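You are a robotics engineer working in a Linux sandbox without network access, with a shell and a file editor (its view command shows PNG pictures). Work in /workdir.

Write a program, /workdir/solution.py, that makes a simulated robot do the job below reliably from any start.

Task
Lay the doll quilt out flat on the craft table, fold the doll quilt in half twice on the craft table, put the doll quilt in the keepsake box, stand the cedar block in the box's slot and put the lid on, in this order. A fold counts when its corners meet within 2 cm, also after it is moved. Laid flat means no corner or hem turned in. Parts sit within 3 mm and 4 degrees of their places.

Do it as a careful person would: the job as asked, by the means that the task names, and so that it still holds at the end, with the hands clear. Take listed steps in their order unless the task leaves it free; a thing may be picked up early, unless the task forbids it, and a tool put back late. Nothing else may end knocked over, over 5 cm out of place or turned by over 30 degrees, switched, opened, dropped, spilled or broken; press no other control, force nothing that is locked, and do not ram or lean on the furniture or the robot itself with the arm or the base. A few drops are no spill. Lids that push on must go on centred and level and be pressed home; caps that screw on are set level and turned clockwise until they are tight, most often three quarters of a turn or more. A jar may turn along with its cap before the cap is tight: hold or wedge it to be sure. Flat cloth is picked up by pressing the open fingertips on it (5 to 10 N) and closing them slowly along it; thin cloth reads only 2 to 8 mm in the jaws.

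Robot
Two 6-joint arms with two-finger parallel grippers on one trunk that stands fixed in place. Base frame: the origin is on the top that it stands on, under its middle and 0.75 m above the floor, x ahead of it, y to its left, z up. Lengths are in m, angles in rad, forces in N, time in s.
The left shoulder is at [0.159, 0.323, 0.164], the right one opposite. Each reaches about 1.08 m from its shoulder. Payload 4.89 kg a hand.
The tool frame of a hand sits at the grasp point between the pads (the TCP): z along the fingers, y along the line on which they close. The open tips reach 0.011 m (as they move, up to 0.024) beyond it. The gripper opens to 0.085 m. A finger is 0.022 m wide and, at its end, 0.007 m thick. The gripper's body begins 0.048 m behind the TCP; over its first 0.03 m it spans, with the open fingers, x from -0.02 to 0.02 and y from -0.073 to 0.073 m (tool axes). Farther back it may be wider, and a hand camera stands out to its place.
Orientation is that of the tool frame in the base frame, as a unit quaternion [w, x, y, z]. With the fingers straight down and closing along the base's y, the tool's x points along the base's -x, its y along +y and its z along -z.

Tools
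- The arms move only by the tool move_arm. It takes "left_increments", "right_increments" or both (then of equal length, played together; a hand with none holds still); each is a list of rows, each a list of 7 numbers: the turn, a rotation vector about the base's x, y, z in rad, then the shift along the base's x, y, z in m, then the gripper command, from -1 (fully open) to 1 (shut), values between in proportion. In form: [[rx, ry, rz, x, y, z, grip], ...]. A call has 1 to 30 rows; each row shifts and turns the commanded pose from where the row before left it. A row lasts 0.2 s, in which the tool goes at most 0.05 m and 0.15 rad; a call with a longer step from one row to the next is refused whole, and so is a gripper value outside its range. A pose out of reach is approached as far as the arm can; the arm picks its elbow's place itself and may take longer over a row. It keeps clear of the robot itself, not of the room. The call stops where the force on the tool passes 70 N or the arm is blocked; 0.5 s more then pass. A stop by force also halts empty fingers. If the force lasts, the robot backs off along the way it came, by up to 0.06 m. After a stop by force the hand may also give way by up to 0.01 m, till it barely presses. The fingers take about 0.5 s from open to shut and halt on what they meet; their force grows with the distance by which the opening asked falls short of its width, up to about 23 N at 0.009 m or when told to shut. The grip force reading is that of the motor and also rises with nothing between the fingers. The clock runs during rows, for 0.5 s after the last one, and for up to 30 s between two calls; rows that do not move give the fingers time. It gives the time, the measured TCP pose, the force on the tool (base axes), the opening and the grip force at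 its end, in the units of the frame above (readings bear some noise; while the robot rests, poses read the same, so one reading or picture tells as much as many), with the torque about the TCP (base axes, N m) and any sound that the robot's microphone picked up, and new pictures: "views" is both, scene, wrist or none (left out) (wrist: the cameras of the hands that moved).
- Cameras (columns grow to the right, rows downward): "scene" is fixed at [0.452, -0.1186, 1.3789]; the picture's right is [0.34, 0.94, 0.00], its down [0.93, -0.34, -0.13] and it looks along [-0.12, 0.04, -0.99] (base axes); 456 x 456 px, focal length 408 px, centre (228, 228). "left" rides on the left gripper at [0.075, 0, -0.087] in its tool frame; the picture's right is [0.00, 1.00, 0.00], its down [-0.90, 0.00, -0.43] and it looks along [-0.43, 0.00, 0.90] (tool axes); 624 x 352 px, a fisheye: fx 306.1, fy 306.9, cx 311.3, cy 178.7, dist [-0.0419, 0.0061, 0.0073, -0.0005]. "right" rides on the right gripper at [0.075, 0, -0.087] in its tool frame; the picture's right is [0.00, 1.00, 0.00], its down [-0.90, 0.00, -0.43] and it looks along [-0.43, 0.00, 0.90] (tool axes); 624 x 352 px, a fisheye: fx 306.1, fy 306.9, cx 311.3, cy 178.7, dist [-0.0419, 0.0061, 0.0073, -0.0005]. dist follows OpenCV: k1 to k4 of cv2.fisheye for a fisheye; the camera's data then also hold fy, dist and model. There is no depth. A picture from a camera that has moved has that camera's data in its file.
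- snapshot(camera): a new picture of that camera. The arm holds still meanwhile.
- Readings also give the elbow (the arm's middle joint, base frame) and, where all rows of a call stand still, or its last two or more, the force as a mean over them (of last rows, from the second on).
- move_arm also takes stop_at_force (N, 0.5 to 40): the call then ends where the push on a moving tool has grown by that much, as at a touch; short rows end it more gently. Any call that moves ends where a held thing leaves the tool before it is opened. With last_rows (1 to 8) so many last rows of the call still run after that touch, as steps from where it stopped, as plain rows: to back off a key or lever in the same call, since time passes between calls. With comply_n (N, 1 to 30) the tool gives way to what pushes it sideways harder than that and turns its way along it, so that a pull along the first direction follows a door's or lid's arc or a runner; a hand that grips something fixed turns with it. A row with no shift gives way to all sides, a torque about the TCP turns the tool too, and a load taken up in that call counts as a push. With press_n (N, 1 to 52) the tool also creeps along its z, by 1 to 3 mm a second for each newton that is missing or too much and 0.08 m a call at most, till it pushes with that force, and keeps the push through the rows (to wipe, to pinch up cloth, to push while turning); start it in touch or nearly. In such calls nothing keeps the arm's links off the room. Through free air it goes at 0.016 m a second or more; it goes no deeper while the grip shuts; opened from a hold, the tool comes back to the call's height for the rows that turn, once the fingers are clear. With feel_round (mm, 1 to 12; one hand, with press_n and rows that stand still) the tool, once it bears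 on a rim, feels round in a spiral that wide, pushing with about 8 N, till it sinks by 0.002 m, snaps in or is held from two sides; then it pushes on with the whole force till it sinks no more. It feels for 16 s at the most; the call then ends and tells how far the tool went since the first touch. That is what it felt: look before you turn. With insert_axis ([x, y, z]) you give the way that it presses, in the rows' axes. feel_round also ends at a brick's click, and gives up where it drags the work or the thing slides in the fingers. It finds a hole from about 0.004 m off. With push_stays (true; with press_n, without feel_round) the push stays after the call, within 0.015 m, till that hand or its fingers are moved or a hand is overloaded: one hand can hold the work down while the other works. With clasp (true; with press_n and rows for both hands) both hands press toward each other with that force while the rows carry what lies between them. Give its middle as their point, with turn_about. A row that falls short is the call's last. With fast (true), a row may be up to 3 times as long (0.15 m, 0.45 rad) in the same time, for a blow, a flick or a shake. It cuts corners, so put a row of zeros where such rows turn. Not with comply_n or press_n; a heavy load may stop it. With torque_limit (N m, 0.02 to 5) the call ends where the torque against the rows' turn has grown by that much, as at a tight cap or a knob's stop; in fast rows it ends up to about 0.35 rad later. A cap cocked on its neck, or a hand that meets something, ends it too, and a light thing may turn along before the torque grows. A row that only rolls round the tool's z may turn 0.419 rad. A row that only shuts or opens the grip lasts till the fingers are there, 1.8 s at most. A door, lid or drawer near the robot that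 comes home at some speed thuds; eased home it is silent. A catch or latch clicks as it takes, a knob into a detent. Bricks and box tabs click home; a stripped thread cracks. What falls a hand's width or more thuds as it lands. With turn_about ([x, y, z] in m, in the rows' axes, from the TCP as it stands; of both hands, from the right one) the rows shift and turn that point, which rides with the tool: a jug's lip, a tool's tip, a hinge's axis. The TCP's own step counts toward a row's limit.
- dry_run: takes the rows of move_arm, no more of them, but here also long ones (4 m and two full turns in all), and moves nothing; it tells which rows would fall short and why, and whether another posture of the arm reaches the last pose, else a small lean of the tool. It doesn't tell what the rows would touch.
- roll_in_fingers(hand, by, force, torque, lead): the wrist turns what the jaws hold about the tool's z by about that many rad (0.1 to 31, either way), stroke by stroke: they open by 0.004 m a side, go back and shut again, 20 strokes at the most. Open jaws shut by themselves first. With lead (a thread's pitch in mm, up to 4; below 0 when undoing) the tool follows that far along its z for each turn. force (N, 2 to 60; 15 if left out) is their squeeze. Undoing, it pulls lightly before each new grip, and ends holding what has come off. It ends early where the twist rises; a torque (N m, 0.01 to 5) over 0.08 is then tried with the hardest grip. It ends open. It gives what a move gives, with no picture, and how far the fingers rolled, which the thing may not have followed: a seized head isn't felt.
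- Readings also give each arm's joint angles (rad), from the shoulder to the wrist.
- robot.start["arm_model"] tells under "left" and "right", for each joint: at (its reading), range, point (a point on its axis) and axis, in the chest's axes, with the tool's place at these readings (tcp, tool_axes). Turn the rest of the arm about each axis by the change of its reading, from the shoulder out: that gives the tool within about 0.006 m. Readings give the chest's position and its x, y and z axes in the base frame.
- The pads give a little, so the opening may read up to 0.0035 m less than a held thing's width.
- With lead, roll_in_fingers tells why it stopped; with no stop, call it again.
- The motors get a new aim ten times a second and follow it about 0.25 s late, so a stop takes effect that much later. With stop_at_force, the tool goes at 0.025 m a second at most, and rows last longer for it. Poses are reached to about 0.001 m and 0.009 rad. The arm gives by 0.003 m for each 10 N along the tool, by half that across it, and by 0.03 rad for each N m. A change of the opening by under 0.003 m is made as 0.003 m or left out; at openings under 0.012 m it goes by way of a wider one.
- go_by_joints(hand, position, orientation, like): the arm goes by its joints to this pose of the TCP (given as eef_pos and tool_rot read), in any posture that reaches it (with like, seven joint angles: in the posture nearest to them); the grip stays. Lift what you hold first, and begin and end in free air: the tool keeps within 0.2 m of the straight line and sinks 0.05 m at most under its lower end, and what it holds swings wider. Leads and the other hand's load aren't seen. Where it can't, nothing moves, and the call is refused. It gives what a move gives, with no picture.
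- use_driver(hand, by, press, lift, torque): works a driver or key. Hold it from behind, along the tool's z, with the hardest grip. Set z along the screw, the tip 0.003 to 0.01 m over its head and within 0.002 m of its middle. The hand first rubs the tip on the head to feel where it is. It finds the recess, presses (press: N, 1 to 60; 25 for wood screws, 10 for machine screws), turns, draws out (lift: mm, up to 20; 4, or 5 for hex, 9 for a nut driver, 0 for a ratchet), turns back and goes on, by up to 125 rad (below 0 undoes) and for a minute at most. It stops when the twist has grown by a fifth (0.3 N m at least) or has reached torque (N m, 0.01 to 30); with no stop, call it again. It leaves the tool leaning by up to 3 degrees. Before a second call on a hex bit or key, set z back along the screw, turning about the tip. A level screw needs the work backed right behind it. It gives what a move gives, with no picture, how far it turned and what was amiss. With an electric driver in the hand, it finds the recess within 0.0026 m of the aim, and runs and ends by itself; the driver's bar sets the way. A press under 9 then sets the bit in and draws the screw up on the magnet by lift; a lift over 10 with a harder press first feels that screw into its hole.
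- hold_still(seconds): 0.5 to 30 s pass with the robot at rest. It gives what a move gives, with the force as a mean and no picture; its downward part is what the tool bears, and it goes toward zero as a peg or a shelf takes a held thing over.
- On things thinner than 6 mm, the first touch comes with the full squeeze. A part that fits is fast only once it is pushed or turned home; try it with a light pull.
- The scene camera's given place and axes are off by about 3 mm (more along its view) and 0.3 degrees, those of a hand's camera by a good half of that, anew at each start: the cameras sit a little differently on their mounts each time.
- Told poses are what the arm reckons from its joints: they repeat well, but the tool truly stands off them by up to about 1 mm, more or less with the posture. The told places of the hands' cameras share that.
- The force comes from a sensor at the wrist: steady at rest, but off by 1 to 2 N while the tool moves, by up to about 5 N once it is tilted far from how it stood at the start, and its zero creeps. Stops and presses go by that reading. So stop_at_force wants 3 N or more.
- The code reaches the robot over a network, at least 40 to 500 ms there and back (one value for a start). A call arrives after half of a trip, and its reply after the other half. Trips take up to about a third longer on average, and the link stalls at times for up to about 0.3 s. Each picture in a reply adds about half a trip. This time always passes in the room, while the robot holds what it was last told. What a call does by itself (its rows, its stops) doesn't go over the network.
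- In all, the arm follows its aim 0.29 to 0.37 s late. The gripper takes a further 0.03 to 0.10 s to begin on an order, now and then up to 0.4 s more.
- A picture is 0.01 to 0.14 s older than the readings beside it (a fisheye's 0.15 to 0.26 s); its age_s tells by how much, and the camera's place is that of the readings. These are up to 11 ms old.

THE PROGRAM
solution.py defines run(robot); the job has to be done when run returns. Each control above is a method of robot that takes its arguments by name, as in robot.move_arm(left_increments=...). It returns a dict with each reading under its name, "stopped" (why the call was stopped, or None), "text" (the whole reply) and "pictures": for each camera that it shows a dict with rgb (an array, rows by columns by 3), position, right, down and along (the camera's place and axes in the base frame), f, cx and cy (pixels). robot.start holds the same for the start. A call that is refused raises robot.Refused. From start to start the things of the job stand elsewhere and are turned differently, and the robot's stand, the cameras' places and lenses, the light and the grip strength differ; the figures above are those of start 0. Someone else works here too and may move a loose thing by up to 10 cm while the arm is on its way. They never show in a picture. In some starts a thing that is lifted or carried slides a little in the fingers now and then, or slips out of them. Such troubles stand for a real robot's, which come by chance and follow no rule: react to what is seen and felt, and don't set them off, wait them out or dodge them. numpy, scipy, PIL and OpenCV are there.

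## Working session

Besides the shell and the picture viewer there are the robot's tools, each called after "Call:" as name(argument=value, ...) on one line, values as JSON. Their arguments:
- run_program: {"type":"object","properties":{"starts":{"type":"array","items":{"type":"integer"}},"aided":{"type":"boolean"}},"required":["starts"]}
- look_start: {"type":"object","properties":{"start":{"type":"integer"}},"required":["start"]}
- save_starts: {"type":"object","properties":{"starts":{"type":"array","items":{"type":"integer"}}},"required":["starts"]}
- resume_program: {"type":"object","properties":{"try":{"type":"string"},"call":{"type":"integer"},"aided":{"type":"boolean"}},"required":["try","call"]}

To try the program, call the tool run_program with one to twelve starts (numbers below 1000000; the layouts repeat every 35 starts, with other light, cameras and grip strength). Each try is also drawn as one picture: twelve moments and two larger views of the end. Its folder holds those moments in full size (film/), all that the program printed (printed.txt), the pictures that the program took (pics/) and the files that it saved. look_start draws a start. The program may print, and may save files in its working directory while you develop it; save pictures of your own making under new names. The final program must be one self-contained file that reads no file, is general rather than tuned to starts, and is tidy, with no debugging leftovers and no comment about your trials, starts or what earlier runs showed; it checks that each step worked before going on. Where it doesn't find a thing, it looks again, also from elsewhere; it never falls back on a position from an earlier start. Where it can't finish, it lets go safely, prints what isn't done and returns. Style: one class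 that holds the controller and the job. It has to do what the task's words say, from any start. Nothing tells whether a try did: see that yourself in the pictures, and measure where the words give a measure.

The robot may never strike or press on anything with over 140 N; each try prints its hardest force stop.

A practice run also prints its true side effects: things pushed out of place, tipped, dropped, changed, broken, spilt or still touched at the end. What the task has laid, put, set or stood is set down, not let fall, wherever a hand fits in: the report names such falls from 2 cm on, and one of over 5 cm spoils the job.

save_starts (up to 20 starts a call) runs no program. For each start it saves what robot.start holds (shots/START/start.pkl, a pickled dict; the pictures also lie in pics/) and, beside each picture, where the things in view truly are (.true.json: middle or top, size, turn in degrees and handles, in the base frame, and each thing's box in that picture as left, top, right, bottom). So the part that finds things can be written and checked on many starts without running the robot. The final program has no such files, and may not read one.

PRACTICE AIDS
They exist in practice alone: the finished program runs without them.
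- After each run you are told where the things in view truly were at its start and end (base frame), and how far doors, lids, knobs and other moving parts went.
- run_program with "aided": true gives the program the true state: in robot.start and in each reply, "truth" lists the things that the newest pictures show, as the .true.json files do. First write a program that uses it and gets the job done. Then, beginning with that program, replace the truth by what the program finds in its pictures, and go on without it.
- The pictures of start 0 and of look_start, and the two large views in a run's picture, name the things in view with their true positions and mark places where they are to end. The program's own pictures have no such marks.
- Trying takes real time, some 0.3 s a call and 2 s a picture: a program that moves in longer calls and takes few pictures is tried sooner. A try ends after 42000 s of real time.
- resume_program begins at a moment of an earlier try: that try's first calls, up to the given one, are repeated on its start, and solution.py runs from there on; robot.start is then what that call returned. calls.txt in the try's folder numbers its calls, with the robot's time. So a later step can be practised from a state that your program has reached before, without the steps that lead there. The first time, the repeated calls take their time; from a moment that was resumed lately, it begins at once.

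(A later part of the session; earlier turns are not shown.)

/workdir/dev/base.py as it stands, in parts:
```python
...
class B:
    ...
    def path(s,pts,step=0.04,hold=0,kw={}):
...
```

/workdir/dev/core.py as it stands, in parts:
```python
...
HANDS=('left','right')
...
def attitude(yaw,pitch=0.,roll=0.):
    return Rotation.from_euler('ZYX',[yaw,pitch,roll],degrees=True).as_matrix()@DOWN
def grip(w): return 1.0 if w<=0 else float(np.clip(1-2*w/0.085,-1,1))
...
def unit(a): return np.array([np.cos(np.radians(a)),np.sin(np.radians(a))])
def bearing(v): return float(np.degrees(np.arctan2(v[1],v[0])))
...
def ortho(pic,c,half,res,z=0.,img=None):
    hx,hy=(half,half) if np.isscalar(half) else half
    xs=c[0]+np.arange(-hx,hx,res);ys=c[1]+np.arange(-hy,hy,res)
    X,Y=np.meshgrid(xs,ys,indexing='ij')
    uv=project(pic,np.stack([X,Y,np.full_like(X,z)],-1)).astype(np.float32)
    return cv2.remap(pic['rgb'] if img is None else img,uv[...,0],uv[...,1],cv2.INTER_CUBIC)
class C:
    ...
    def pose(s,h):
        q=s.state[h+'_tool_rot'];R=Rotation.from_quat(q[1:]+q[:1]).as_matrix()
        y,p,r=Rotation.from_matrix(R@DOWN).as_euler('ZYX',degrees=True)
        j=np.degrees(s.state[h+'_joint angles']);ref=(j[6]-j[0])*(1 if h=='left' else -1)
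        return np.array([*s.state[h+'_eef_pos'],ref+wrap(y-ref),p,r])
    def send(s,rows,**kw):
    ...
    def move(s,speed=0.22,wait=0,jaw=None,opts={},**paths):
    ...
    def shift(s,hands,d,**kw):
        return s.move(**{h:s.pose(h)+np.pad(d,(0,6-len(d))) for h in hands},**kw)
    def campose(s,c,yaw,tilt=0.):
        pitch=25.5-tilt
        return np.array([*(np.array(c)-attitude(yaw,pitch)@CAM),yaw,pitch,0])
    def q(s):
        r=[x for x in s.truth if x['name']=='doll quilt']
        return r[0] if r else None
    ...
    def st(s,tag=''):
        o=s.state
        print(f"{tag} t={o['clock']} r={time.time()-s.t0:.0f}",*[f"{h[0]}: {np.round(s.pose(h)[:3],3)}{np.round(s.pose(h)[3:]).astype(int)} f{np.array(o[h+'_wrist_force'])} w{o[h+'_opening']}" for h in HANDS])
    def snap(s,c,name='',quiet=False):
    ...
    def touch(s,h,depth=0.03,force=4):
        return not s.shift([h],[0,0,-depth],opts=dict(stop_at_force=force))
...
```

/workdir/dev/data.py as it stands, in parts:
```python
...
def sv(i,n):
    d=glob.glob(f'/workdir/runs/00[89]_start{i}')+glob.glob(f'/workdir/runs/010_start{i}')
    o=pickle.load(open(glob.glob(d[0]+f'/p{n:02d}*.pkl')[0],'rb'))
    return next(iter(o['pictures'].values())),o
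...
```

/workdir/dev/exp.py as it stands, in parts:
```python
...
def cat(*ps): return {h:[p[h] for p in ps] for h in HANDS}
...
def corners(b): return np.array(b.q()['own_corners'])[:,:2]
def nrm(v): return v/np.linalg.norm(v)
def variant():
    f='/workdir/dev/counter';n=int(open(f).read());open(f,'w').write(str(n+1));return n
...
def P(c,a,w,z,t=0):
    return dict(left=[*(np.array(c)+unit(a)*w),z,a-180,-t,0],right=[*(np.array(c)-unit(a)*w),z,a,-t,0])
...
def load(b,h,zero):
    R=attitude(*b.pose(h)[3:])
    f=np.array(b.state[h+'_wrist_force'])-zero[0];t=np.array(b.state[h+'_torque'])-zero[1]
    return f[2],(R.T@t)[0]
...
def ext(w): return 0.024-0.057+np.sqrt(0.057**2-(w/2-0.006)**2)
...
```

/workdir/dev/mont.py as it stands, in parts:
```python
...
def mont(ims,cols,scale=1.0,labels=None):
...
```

View /workdir/viz/a.png

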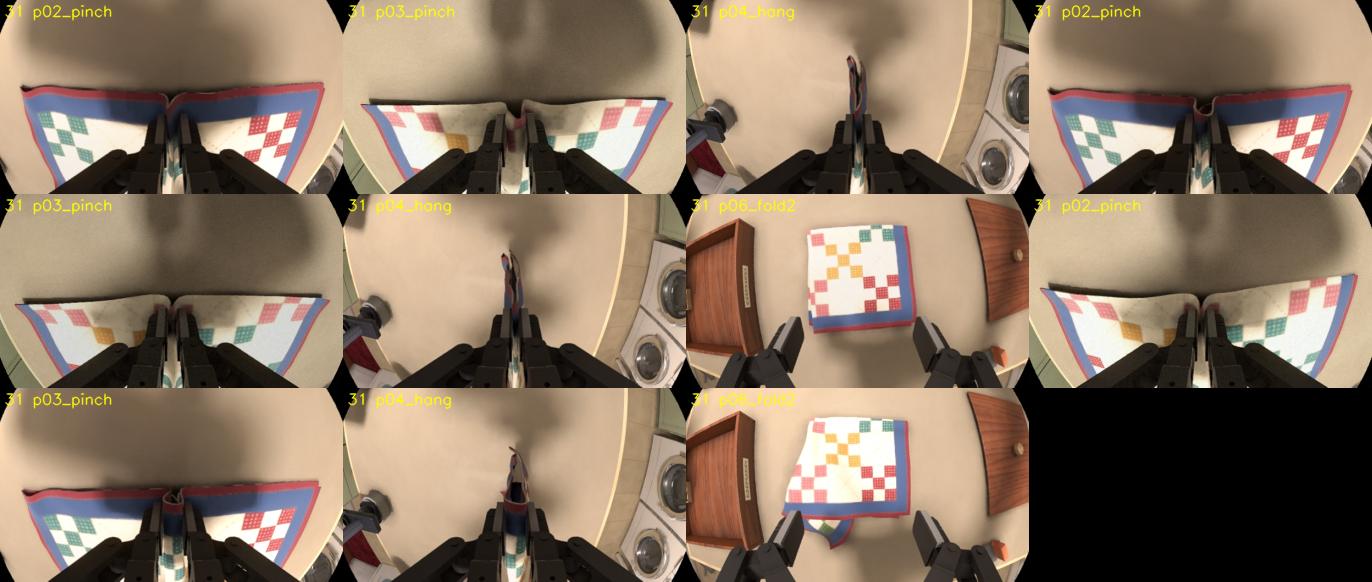

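```bash
cd /workdir; cat dev/core.py; echo ------; cat dev/exp.py; echo ------; cat solution.py; ls runs | tail -5
```

```text
import numpy as np, pickle, os, time, cv2
from scipy.spatial.transform import Rotation
np.set_printoptions(precision=3,suppress=True,linewidth=200)
HANDS=('left','right')
DOWN=np.diag([-1.,1,-1])
CAM=np.array([0.075,0,-0.087])
def attitude(yaw,pitch=0.,roll=0.):
    return Rotation.from_euler('ZYX',[yaw,pitch,roll],degrees=True).as_matrix()@DOWN
def grip(w): return 1.0 if w<=0 else float(np.clip(1-2*w/0.085,-1,1))
def wrap(a,period=360.): return (a+period/2)%period-period/2
def unit(a): return np.array([np.cos(np.radians(a)),np.sin(np.radians(a))])
def bearing(v): return float(np.degrees(np.arctan2(v[1],v[0])))
def project(pic,P):
    d=np.asarray(P,float)-pic['position']
    x,y,z=d@pic['right'],d@pic['down'],d@pic['along']
    if pic.get('model')=='fisheye':
        r=np.hypot(x,y)+1e-12; t=np.arctan2(r,z); k=pic['dist']; t2=t*t
        s=t*(1+t2*(k[0]+t2*(k[1]+t2*(k[2]+t2*k[3]))))/r
    else: s=1/np.maximum(z,1e-6)
    return np.stack([pic['cx']+pic['f']*x*s-0.5,pic['cy']+pic.get('fy',pic['f'])*y*s-0.5],-1)
def rays(pic,uv):
    uv=np.asarray(uv,float)+0.5
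    x=(uv[...,0]-pic['cx'])/pic['f'];y=(uv[...,1]-pic['cy'])/pic.get('fy',pic['f'])
    z=np.ones_like(x)
    if pic.get('model')=='fisheye':
        r=np.hypot(x,y)+1e-12;t=r.copy();k=pic['dist']
        for _ in range(6):
            t2=t*t;t=r/(1+t2*(k[0]+t2*(k[1]+t2*(k[2]+t2*k[3]))))
        x,y,z=x*np.sin(t)/r,y*np.sin(t)/r,np.cos(t)
    d=x[...,None]*pic['right']+y[...,None]*pic['down']+z[...,None]*pic['along']
    return d/np.linalg.norm(d,axis=-1,keepdims=True)
def onplane(pic,uv,z):
    d=rays(pic,uv);return pic['position']+d*((z-pic['position'][2])/d[...,2])[...,None]
def ortho(pic,c,half,res,z=0.,img=None):
    hx,hy=(half,half) if np.isscalar(half) else half
    xs=c[0]+np.arange(-hx,hx,res);ys=c[1]+np.arange(-hy,hy,res)
    X,Y=np.meshgrid(xs,ys,indexing='ij')
    uv=project(pic,np.stack([X,Y,np.full_like(X,z)],-1)).astype(np.float32)
    return cv2.remap(pic['rgb'] if img is None else img,uv[...,0],uv[...,1],cv2.INTER_CUBIC)
class C:
    def __init__(s,r):
        s.robot=r;s.state=r.start;s.n=0;s.t0=time.time();s.truth=r.start.get('truth')
        if 'left_opening' not in s.state: s.state=r.hold_still(seconds=0.5)
        s.jaw={h:(0. if s.state[h+'_opening']<0.012 else s.state[h+'_opening']) for h in HANDS}
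    def heading(s,h,p):
        side=1 if h=='left' else -1
        d=np.array(p[:2])-[0.06,0.42*side]
        return bearing(d)+side*np.degrees(np.arcsin(min(1,0.133/np.linalg.norm(d))))
    def yaw_for(s,h,p,yaw,period=360.):
        hd=s.heading(h,p);return hd+wrap(yaw-hd,period)
    def pose(s,h):
        q=s.state[h+'_tool_rot'];R=Rotation.from_quat(q[1:]+q[:1]).as_matrix()
        y,p,r=Rotation.from_matrix(R@DOWN).as_euler('ZYX',degrees=True)
        j=np.degrees(s.state[h+'_joint angles']);ref=(j[6]-j[0])*(1 if h=='left' else -1)
        return np.array([*s.state[h+'_eef_pos'],ref+wrap(y-ref),p,r])
    def send(s,rows,**kw):
        n=len(next(iter(rows.values())))
        for i in range(0,n,30):
            s.state=s.robot.move_arm(**{h+'_increments':[[float(x) for x in r] for r in v[i:i+30]] for h,v in rows.items()},**kw)
            if s.state.get('truth'): s.truth=s.state['truth']
            for l in s.state['text'].split('\n'):
                if 'reach' in l or 'sound' in l or 'heard' in l: print('   !',l)
            if s.state['stopped']:
                if 'as was asked' not in s.state['stopped']: print('   stopped',s.state['stopped'][:110])
                return False
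        return True
    def move(s,speed=0.22,wait=0,jaw=None,opts={},**paths):
        paths={h:np.atleast_2d(np.array(v,float)) for h,v in paths.items()}
        paths={h:np.vstack([s.pose(h),np.pad(v,((0,0),(0,6-v.shape[1])))]) for h,v in paths.items()}
        for h in paths:
            if jaw is not None: s.jaw[h]=jaw
        cost=np.max([np.maximum(np.linalg.norm(np.diff(v[:,:3],axis=0),axis=1)/(0.2*speed),np.linalg.norm(np.diff(v[:,3:],axis=0),axis=1)/7.5) for v in paths.values()],axis=0)
        rows={}
        for h,v in paths.items():
            P=[v[0]]
            for a,b,c in zip(v[:-1],v[1:],cost):
                n=max(1,int(np.ceil(c)));P+=[a+(b-a)*k/n for k in range(1,n+1)]
            P+=[P[-1]]*wait
            rows[h]=[[*Rotation.from_matrix(attitude(*b[3:])@attitude(*a[3:]).T).as_rotvec(),*(b-a)[:3],grip(s.jaw[h])] for a,b in zip(P[:-1],P[1:])]
        return s.send(rows,**opts)
    def shift(s,hands,d,**kw):
        return s.move(**{h:s.pose(h)+np.pad(d,(0,6-len(d))) for h in hands},**kw)
    def campose(s,c,yaw,tilt=0.):
        pitch=25.5-tilt
        return np.array([*(np.array(c)-attitude(yaw,pitch)@CAM),yaw,pitch,0])
    def q(s):
        r=[x for x in s.truth if x['name']=='doll quilt']
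        return r[0] if r else None
    def T(s,name):
        r=[x for x in s.truth if x['name']==name]
        return r[-1] if r else None
    def st(s,tag=''):
        o=s.state
        print(f"{tag} t={o['clock']} r={time.time()-s.t0:.0f}",*[f"{h[0]}: {np.round(s.pose(h)[:3],3)}{np.round(s.pose(h)[3:]).astype(int)} f{np.array(o[h+'_wrist_force'])} w{o[h+'_opening']}" for h in HANDS])
    def snap(s,c,name='',quiet=False):
        o=s.robot.snapshot(camera=c)
        if o.get('truth'): s.truth=o['truth']
        s.n+=1
        o['pose']={h:s.pose(h) for h in HANDS};o['jaw']={h:s.state[h+'_opening'] for h in HANDS}
        pickle.dump(o,open(f'p{s.n:02d}_{name}.pkl','wb'))
        q=s.q() if s.truth else None
        if q and not quiet: print(s.n,name,c,q['own_corners'],q['lies_open'],q['top_z'],{k:v for k,v in q.items() if k not in('name','centre','corners','own_corners','lies_open','top_z')})
        return o['pictures'][c]
    def touch(s,h,depth=0.03,force=4):
        return not s.shift([h],[0,0,-depth],opts=dict(stop_at_force=force))
    def pinch(s,hands,press=7,n=6):
        rows={h:[[0]*6+[g] for g in np.linspace(grip(s.jaw[h]),1,n+1)[1:]]+[[0]*6+[1]]*2 for h in hands}
        for h in hands: s.jaw[h]=0
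        return s.send(rows,press_n=press)
------
from core import *
def pair(c,phi,w,z,yaws,roll=0):
    n=unit(phi+90); n=n if n[1]>0 else -n
    return dict(left=[*(c+n*w),z,*yaws[0]],right=[*(c-n*w),z,*yaws[1]])
def cat(*ps): return {h:[p[h] for p in ps] for h in HANDS}
def grab(b,h,p,yaw,w=0.045,n=6,roll=0,snap=True,z=0.045):
    for k in range(3):
        b.move(**{h:[*p,z,yaw,0,roll]},jaw=w,speed=0.15)
        b.touch(h,0.04)
        z0=b.pose(h)[2];f=b.state[h+'_wrist_force']
        b.pinch([h],n=n)
        print(h,'touch',round(z0,4),f,'->',round(b.pose(h)[2],4),b.state[h+'_wrist_force'],b.state[h+'_opening'],b.state['clock'])
        if snap: b.snap(h,'pinch',True)
        if b.state[h+'_opening']>0.0008:
            b.shift([h],[0,0,0.003]);return True
        b.shift([h],[0,0,0.02])
def corners(b): return np.array(b.q()['own_corners'])[:,:2]
def nrm(v): return v/np.linalg.norm(v)
def variant():
    f='/workdir/dev/counter';n=int(open(f).read());open(f,'w').write(str(n+1));return n
def grab2(b,h,p,yaw,w=0.045,n=6,press=7,pitch=0):
    b.move(**{h:[*p,0.045,yaw,pitch,0]},jaw=w,speed=0.15)
    b.touch(h,0.04);z0=b.pose(h)[2]
    b.pinch([h],n=n,press=press)
    print(h,'touch',round(z0,4),'->',round(b.pose(h)[2],4),b.state[h+'_wrist_force'],b.state[h+'_opening'],b.state['clock'])
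def P(c,a,w,z,t=0):
    return dict(left=[*(np.array(c)+unit(a)*w),z,a-180,-t,0],right=[*(np.array(c)-unit(a)*w),z,a,-t,0])
def lay(b,end,a,sgn,w,t=0,z0=0.):
    u=unit(a+90*sgn);e=np.array(end)
    return b.move(**cat(*[P(e-u*d,a,w,z+z0,t) for d,z in [(.25,.25),(.23,.215),(.15,.16),(.03,.04),(0,.031)]]),speed=0.12)
def load(b,h,zero):
    R=attitude(*b.pose(h)[3:])
    f=np.array(b.state[h+'_wrist_force'])-zero[0];t=np.array(b.state[h+'_torque'])-zero[1]
    return f[2],(R.T@t)[0]
def edge(b,h,p,yaw,out,w=0.04,tilt=3,press=7,n=5):
    # p on the edge, out = outward unit vector
    s=np.sign(unit(yaw+90)@out)
    c=p-out*(w/2-0.004)
    b.move(**{h:[*c,0.04,yaw,0,-s*tilt]},jaw=w,speed=0.15,wait=2)
    zero=np.array(b.state[h+'_wrist_force']),np.array(b.state[h+'_torque'])
    b.touch(h,0.04);z0=b.pose(h)[2]
    b.send({h:[[0]*6+[grip(w)]]*3},press_n=press)
    f,t=load(b,h,zero)
    print(h,'touch',round(z0,4),'load',round(f,1),'lever toward out (mm)',round(-s*t/f*1000,1))
    b.snap(h,'touch',True)
    b.pinch([h],n=n,press=press)
    print('  ->',round(b.pose(h)[2],4),b.state[h+'_wrist_force'],b.state[h+'_opening'],b.state['clock'])
    b.snap(h,'pinch')
    p=b.pose(h);p[2]+=0.004;p[5]=0
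    b.move(**{h:p},wait=2);print('  ->',b.state[h+'_opening'])
def edge2(b,h,p,yaw,out,w=0.042,tilt=4,press=7,n=5,gap=0.005,follow=1.0):
    s=np.sign(unit(yaw+90)@out)
    c=p-out*(w/2-gap)
    b.move(**{h:[*c,0.04,yaw,0,-s*tilt]},jaw=w,speed=0.15,wait=2)
    zero=np.array(b.state[h+'_wrist_force']),np.array(b.state[h+'_torque'])
    b.touch(h,0.04);z0=b.pose(h)[2]
    f,t=load(b,h,zero)
    print(h,'touch',round(z0,4),'load',round(f,1),'lever',round(-s*t/f*1000,1),end=' ')
    b.snap(h,'touch',True)
    d=-out*w/2/n*follow
    rows=[[0]*6+[grip(w)]]*2+[[0,0,0,*d,0,g] for g in np.linspace(grip(w),1,n+1)[1:]]+[[0]*6+[1]]*2
    b.jaw[h]=0;b.send({h:rows},press_n=press)
    print('->',round(b.pose(h)[2],4),b.state[h+'_wrist_force'],b.state[h+'_opening'],b.state['clock'],end=' ')
    p=b.pose(h);p[2]+=0.004;p[5]=0
    b.move(**{h:p},wait=2);print('->',b.state[h+'_opening'])
    b.snap(h,'pinch')
def ext(w): return 0.024-0.057+np.sqrt(0.057**2-(w/2-0.006)**2)
def raw(b,h,rows): return b.send({h:rows})
def grab3(b,h,p,yaw,w=0.06,press=10,step=0.004,level=3,last=0.014):
    b.move(**{h:[*p,ext(w)+0.016,yaw]},jaw=w,speed=0.15,wait=2)
    zero=np.array(b.state[h+'_wrist_force']),np.array(b.state[h+'_torque'])
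    b.touch(h,0.04);z0=b.pose(h)[2];g=grip(w)
    f,t=load(b,h,zero)
    raw(b,h,[[0,0,0,0,0,-0.0003*(press-f),g]]+[[0]*6+[g]]*2)
    log=[]
    for k in range(level+1):
        f,t=load(b,h,zero);log.append((round(float(f),1),round(float(t/f*1000))))
        if k==level or abs(t/f)<0.005: break
        ax=attitude(*b.pose(h)[3:])[:,0]
        raw(b,h,[[*(ax*t/f*0.5),0,0,-0.0003*(press-f),g]]+[[0]*6+[g]]*2)
    ws=list(np.arange(w,last-1e-6,-step))+[0.]
    e=[ext(x) for x in ws]+[ext(0)]
    rows=[[0,0,0,0,0,e[i+1]-e[i]+1e-5,grip(x)] for i,x in enumerate(ws)]+[[0]*6+[1]]*1
    b.jaw[h]=0;raw(b,h,rows)
    o=b.state[h+'_opening'];f,t=load(b,h,zero)
    raw(b,h,[[0,0,0,0,0,0.0003*f+0.002,1]]+[[0]*6+[1]]*1)
    print(h[0],round(z0,4),log,'->',round(f,1),o,b.state[h+'_opening'],end=' ')
def settle(b,h,zero,g,press,level=3):
    f,t=load(b,h,zero)
    raw(b,h,[[0,0,0,0,0,-0.0003*(press-f),g]]+[[0]*6+[g]]*2)
    for k in range(level+1):
        f,t=load(b,h,zero)
        if k==level or abs(t)<0.006*f: break
        ax=attitude(*b.pose(h)[3:])[:,0]
        raw(b,h,[[*(ax*np.clip(t/f,-.03,.03)*0.35),0,0,-0.0003*(press-f),g]]+[[0]*6+[g]]*2)
    return f
def gather(b,h,w,w1,step=0.004):
    ws=list(np.linspace(w,w1,int(round((w-w1)/step))+1))
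    e=[ext(x) for x in ws];e+=[e[-1]]
    raw(b,h,[[0,0,0,0,0,e[i+1]-e[i]+1e-5,grip(x)] for i,x in enumerate(ws)])
def grab4(b,h,p,yaw,stages=((0.06,0.014),),press=10,end=4,snap=False):
    for k,(w,w1) in enumerate(stages):
        if k: b.shift([h],[0,0,0.005])
        b.move(**{h:[*p,ext(w)+(0.016 if k==0 else 0.008),yaw]},jaw=w,speed=0.15,wait=2)
        zero=np.array(b.state[h+'_wrist_force']),np.array(b.state[h+'_torque'])
        b.touch(h,0.04)
        settle(b,h,zero,grip(w),press)
        gather(b,h,w,w1);b.jaw[h]=w1
        print('gathered',b.state[h+'_opening'],end=' ')
        if snap: b.snap(h,'gath',True)
    f,t=load(b,h,zero);g=grip(w1)
    raw(b,h,[[0,0,0,0,0,0.0003*(f-end),g],[0]*6+[g],[0,0,0,0,0,1e-4,1],[0]*6+[1]]);b.jaw[h]=0
    print('shut',round(load(b,h,zero)[0],1),b.state[h+'_opening'],end=' ')
    raw(b,h,[[0,0,0,0,0,0.003,1]]+[[0]*6+[1]]*1)
    print('up',b.state[h+'_opening'],end=' ')
------
import sys;sys.path.insert(0,'/workdir/dev')
from exp import *
def run(robot):
    b=C(robot);b.snap('left','s',True)
    c=corners(b);m=c.mean(0);u=nrm(c[1]+c[2]-c[0]-c[3]);v=np.array([u[1],-u[0]]);a=bearing(v)
    pl=m-v*0.018;pr=m-v*0.162
    b.move(left=[*pl,0.1,a-180],right=[*pr,0.1,a],jaw=0.06)
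    k=variant();W=dict(left=0.06,right=[0.048,0.052][k]);order=[('left',pl,a-180),('right',pr,a)][::[1,-1][k]]
    for h,p,y in order:
        grab4(b,h,p,y,((W[h],0.013),),press=8);b.snap(h,'pinch',True);print(np.round((corners(b)-c)@u*1000))
    b.move(left=[*pl,0.06,a-180],right=[*pr,0.06,a])
    b.move(left=b.pose('left')+[*(v*0.02),0,0,0,0],opts=dict(stop_at_force=3))
    b.shift(HANDS,[0,0,0.19],speed=0.12);b.st();b.snap('left','hang')
    w=np.linalg.norm((b.pose('left')-b.pose('right'))[:2])/2
    lay(b,[0.35,0.06],90,1,w,z0=0.002);b.st()
    b.snap('left','down')
    b.shift(HANDS,[0,0,0],jaw=0.025,wait=2)
    b.shift(HANDS,[-0.035,0,0.012],speed=0.08)
    pass
    b.shift(HANDS,[0,0,0.1])
    b.move(right=[0.4,-0.35,0.3,90],jaw=0.085)
    b.move(left=b.campose([0.45,0.06,0.3],0),jaw=0.085)
    b.snap('left','fold2')
036_start31
037_start31
038_start31
039_start31
040_start31
```

```bash
cd /workdir; cat dev/data.py dev/show.py dev/grid.py dev/zoom.py dev/mont.py
```

```text
import sys,glob,pickle,os
sys.path.insert(0,'/workdir/dev')
from core import *
from mont import *
def sv(i,n):
    d=glob.glob(f'/workdir/runs/00[89]_start{i}')+glob.glob(f'/workdir/runs/010_start{i}')
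    o=pickle.load(open(glob.glob(d[0]+f'/p{n:02d}*.pkl')[0],'rb'))
    return next(iter(o['pictures'].values())),o
def svT(i):
    T={}
    for n in range(1,10):
        for x in sv(i,n)[1]['truth']:
            T[x['name']+('' if 'centre' in x else ' top')]=x
    return T
import sys,glob,pickle,os
sys.path.insert(0,'/workdir/dev')
from mont import *
run=sorted(glob.glob(f'/workdir/runs/{sys.argv[1]}*'))[-1] if sys.argv[1]!='last' else sorted(glob.glob('/workdir/runs/*'))[-1]
cols=int(sys.argv[2]) if len(sys.argv)>2 else 3
sc=float(sys.argv[3]) if len(sys.argv)>3 else 1
fs=sorted(glob.glob(run+'/p*.pkl'))
if len(sys.argv)>4: fs=[f for f in fs if int(os.path.basename(f)[1:].split('_')[0]) in [int(x) for x in sys.argv[4].split(',')]]
ims=[];lab=[]
for f in fs:
    o=pickle.load(open(f,'rb'))
    for c,p in o['pictures'].items():
        im=p['rgb'][:,:,::-1].copy()
        if c=='scene': im=im[52:404]
        ims.append(im);lab.append(os.path.basename(f)[:-4]+' '+c)
cv2.imwrite('/workdir/viz/a.png',mont(ims,cols,sc,lab))
import sys,glob,pickle,os,re
sys.path.insert(0,'/workdir/dev')
from mont import *
# grid.py RUN pattern cols scale
runs=sorted(glob.glob(f'/workdir/runs/{sys.argv[1]}*'),key=lambda d:(d.split('/')[-1][:3],int(re.search(r'start(\d+)',d).group(1))))
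ims=[];lab=[]
for run in runs:
  for f in sorted(glob.glob(run+'/p*.pkl')):
    if not re.search(sys.argv[2],os.path.basename(f)): continue
    o=pickle.load(open(f,'rb'))
    for c,p in o['pictures'].items():
        im=p['rgb'][:,:,::-1].copy()
        if c=='scene': im=im[52:404]
        elif len(sys.argv)>5: im=im[:,int(sys.argv[5]):-int(sys.argv[5])]
        ims.append(im);lab.append(run.split('start')[1]+' '+os.path.basename(f)[:-4])
cv2.imwrite('/workdir/viz/a.png',mont(ims,int(sys.argv[3]),float(sys.argv[4]),lab))
import sys,glob,pickle
sys.path.insert(0,'/workdir/dev')
from mont import *
ims=[];lab=[]
for pat in sys.argv[2:]:
  for f in sorted(glob.glob('/workdir/runs/'+pat+'.pkl')):
    o=pickle.load(open(f,'rb'));p=next(iter(o['pictures'].values()))
    im=p['rgb'][150:260,262:362,::-1].astype(np.float32)/255
    ims.append((np.clip(im*1.3,0,1)**0.7*255).astype(np.uint8));lab.append(f.split('/')[-2][:3]+' '+f.split('/')[-1][:-4])
cv2.imwrite('/workdir/viz/a.png',mont(ims,int(sys.argv[1]),2.3,lab))
import cv2,numpy as np,sys
def mont(ims,cols,scale=1.0,labels=None):
    out=[]
    for i,im in enumerate(ims):
        im=cv2.resize(im,None,fx=scale,fy=scale,interpolation=cv2.INTER_AREA if scale<1 else cv2.INTER_CUBIC)
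        if labels: cv2.putText(im,str(labels[i]),(4,16),0,0.5,(0,255,255),1,cv2.LINE_AA)
        out.append(im)
    H=max(i.shape[0] for i in out);W=max(i.shape[1] for i in out)
    rows=(len(out)+cols-1)//cols
    M=np.zeros((rows*H,cols*W,3),np.uint8)
    for i,im in enumerate(out):
        r,c=divmod(i,cols);M[r*H:r*H+im.shape[0],c*W:c*W+im.shape[1]]=im
    return M
```

```bash
cd /workdir; python -c "
import sys;sys.path.insert(0,'dev')
from data import *
ims=[];lab=[]
for i in [0,5,19,21,27,31]:
    p,o=sv(i,1);ims.append(cv2.resize(ortho(p,(0.33,0.07),(0.45,0.66),0.002)[::-1,::-1,::-1],None,fx=.9,fy=.9));lab.append(i)
cv2.imwrite('viz/a.png',mont(ims,3,1,lab))
for x in sv(0,1)[1]['truth']: print(x)
"
```

```text
{'name': 'doll quilt', 'centre': [0.434, 0.053, 0.027], 'corners': [[0.37, 0.082, 0.033], [0.398, -0.046, 0.001], [0.514, 0.002, 0.024], [0.468, 0.172, 0.025]], 'top_z': 0.08, 'own_corners': [[0.446, 0.027, 0.001], [0.497, 0.159, 0.026], [0.468, 0.172, 0.025], [0.398, -0.046, 0.001]], 'lies_open': 0.19}
{'name': 'craft table', 'top': [0.34, 0.05, 0.0], 'size': [1.19, 0.79], 'yaw': 90.0}
{'name': 'keepsake box', 'top': [0.542, -0.246, 0.006], 'size': [0.25, 0.25], 'yaw': 162.0}
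{'name': 'keepsake box', 'centre': [0.536, -0.264, 0.032], 'size': [0.266, 0.306, 0.064], 'yaw': 162.0, 'tilt': 0, 'foot_top_z': [0.0, 0.064]}
{'name': 'cedar block', 'centre': [0.68, 0.33, 0.03], 'size': [0.05, 0.018, 0.044], 'yaw': 50.0, 'tilt': 0, 'foot_top_z': [0.008, 0.052]}
{'name': 'keepsake box lid', 'centre': [0.406, 0.433, 0.022], 'size': [0.266, 0.306, 0.044], 'yaw': 106.0, 'tilt': 0, 'foot_top_z': [0.0, 0.044]}
```

View /workdir/viz/a.png

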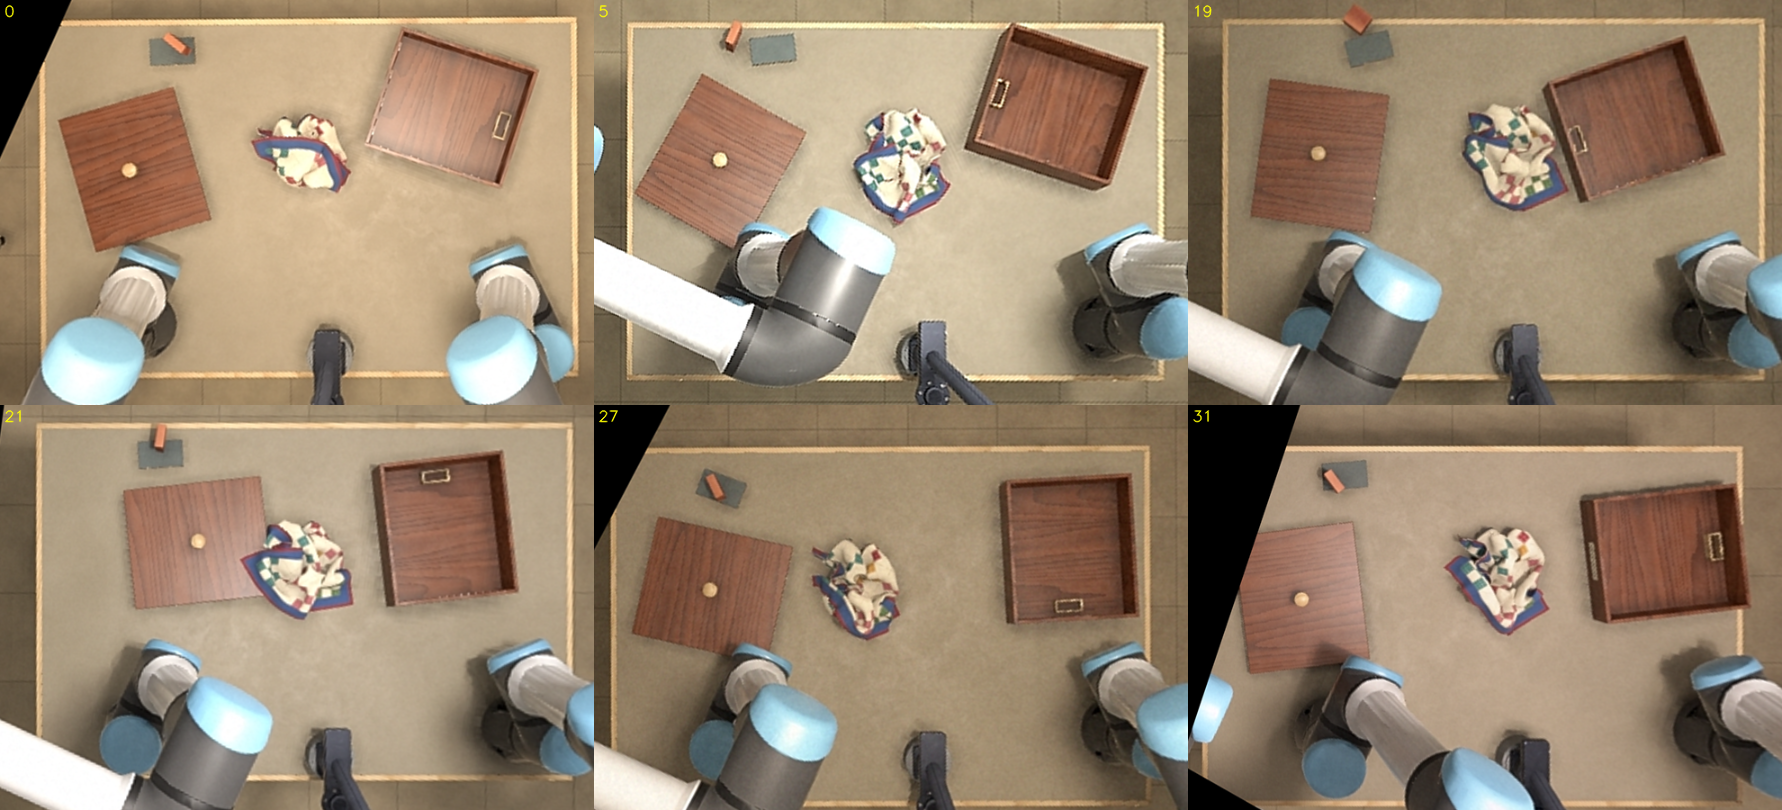

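```bash
cd /workdir; cat >> dev/exp.py <<'E'
def grabboth(b,pts,yaws,w=0.085,press=8,end=4,w1=0.013,step=0.005,tilt={},snap=False):
    b.move(**{h:[*pts[h],ext(w)+0.022,yaws[h]] for h in pts},jaw=w,speed=0.15,wait=2)
    zero={h:(np.array(b.state[h+'_wrist_force']),np.array(b.state[h+'_torque'])) for h in pts}
    for h in pts: b.touch(h,0.04)
    for k in range(3):
        L={h:load(b,h,zero[h]) for h in pts};rows={}
        if k and all(abs(t)<0.006*f and abs(f-press)<2.5 for f,t in L.values()): break
        for h,(f,t) in L.items():
            ax=attitude(*b.pose(h)[3:])[:,0]
            rows[h]=[[*(ax*np.clip(t/max(f,3),-.03,.03)*0.35*(k>0)),0,0,-0.0003*(press-f),grip(w)]]+[[0]*6+[grip(w)]]*2
        b.send(rows)
    print('z',[round(b.pose(h)[2]-ext(w),4) for h in pts],[(round(float(f),1),round(float(t/f*1000))) for f,t in (load(b,h,zero[h]) for h in pts)],end=' ')
    ws=list(np.linspace(w,w1,int(round((w-w1)/step))+1));e=[ext(x) for x in ws];e+=[e[-1]]
    b.send({h:[[0,0,0,0,0,e[i+1]-e[i]+1e-5,grip(x)] for i,x in enumerate(ws)] for h in pts})
    op=lambda:[b.state[h+'_opening'] for h in pts]
    L={h:load(b,h,zero[h]) for h in pts};g=grip(w1)
    print('gath',op(),[round(float(f),1) for f,t in L.values()],end=' ')
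    b.send({h:[[0,0,0,0,0,0.0003*(L[h][0]-end),g],[0]*6+[g],[0,0,0,0,0,1e-4,1],[0]*6+[1]] for h in pts})
    for h in pts: b.jaw[h]=0
    print('shut',op(),end=' ')
    b.send({h:[[0,0,0,0,0,0.003,1],[0]*6+[1]] for h in pts});print('up',op())
    if snap:
        for h in pts: b.snap(h,'pinch',True)
def spread(b,tag,cam='scene'):
    b.snap(cam,tag,True);c=np.array(b.q()['own_corners'])
    print(tag,np.round(c.mean(0),3),np.round((c-c.mean(0))*1000).astype(int).tolist(),'max',round(max(np.linalg.norm(x-y) for x in c for y in c)*1000),'top',b.q()['top_z'],b.q()['lies_open'],[b.state[h+'_opening'] for h in HANDS])
E
cat > solution.py <<'E'
import sys;sys.path.insert(0,'/workdir/dev')
from exp import *
def run(robot):
    b=C(robot);b.snap('left','s',True)
    c=corners(b);m=c.mean(0);u=nrm(c[1]+c[2]-c[0]-c[3]);v=np.array([u[1],-u[0]]);a=bearing(v)
    pl=m-v*0.018;pr=m-v*0.162
    b.move(left=[*pl,0.1,a-180],right=[*pr,0.1,a],jaw=0.06)
    k=variant();W=[0.085,0.062][k]
    grabboth(b,dict(left=pl,right=pr),dict(left=a-180,right=a),W,snap=True)
    print(np.round((corners(b)-c)@u*1000))
    b.move(left=[*pl,0.06,a-180],right=[*pr,0.06,a])
    b.move(left=b.pose('left')+[*(v*0.02),0,0,0,0],opts=dict(stop_at_force=3))
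    b.shift(HANDS,[0,0,0.15],speed=0.12);spread(b,'hang','left')
    w=np.linalg.norm((b.pose('left')-b.pose('right'))[:2])/2
    e=np.array([0.33,0.06]);u=unit(180)
    b.move(**cat(*[P(e-u*d,90,w,z) for d,z in [(.22,.21),(.19,.17),(.13,.12),(.05,.045),(.03,.039),(0,.039)]]),speed=0.12)
    spread(b,'down','left');b.st()
    b.shift(HANDS,[0,0,0],jaw=0.025,wait=2)
    b.shift(HANDS,[-0.045,0,0.012],speed=0.08)
    b.shift(HANDS,[0,0,0.1])
    b.move(right=[0.4,-0.35,0.3,90],jaw=0.085)
    b.move(left=b.campose([0.45,0.06,0.3],0),jaw=0.085)
    spread(b,'fold2','left')
E
echo 0 > dev/counter
```

```text
(no output)
```

Call:
resume_program(try="027_start31", call=94, aided=true)

```text
start 31: the program ran to its end; ended at 225 s after 25 calls; force stops 0; side effects: none; picture: runs/041_start31/film.png
truly, at the start (base frame, m): doll quilt middle [0.408, 0.044, 0.021], its own corners [[0.422, 0.023, 0.001], [0.496, 0.139, 0.018], [0.42, 0.165, 0.001], [0.329, -0.071, 0.002]], 26% lying open; craft table top [0.29, 0.1, 0.0], turned 90.0 degrees; keepsake box top [0.452, -0.285, 0.006], turned -174.0 degrees; keepsake box middle [0.454, -0.303, 0.032], turned -174.0 degrees; cedar block middle [0.608, 0.41, 0.03], turned 37.0 degrees; keepsake box lid middle [0.354, 0.48, 0.022], turned -83.0 degrees; cedar block board middle [0.624, 0.384, 0.004], turned 94.0 degrees
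truly, at the end (base frame, m): doll quilt middle [0.388, 0.058, 0.004], its own corners [[0.482, 0.147, 0.002], [0.454, 0.153, 0.001], [0.477, 0.144, 0.001], [0.513, 0.115, 0.001]], 28% lying open; craft table top [0.29, 0.1, 0.0], turned 90.0 degrees; keepsake box top [0.452, -0.285, 0.006], turned -174.0 degrees; keepsake box middle [0.454, -0.303, 0.032], turned -174.0 degrees; cedar block middle [0.608, 0.41, 0.03], turned 37.0 degrees; keepsake box lid middle [0.354, 0.48, 0.022], turned -83.0 degrees; cedar block board middle [0.624, 0.384, 0.004], turned 94.0 degrees
z [np.float64(0.002), np.float64(0.0019)] [(7.3, -4), (9.0, -20)] gath [0.0132, 0.0127] [9.8, 6.9] shut [0.0041, 0.0051] up [0.0041, 0.0049]
[ 34. -39. -39.  33.]
hang [0.424 0.15  0.029] [[3, 8, 8], [-10, 11, 13], [-9, 9, 6], [16, -26, -28]] max 61 top 0.221 0.05 [0.0041, 0.0035]
down [0.482 0.14  0.001] [[1, 7, 1], [-28, 13, 0], [-5, 4, 0], [31, -25, 0]] max 70 top 0.052 0.24 [0.0041, 0.0041]
 t=213.5 r=141 l: [0.33  0.133 0.039][-90   0   0] f[0.3 0.4 1. ] w0.0041 r: [ 0.331 -0.014  0.04 ][90  0  0] f[1.  0.6 1.8] w0.0041
fold2 [0.481 0.14  0.001] [[1, 7, 1], [-27, 13, 0], [-4, 4, 0], [32, -25, 0]] max 70 top 0.023 0.28 [0.0853, 0.0853]
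```

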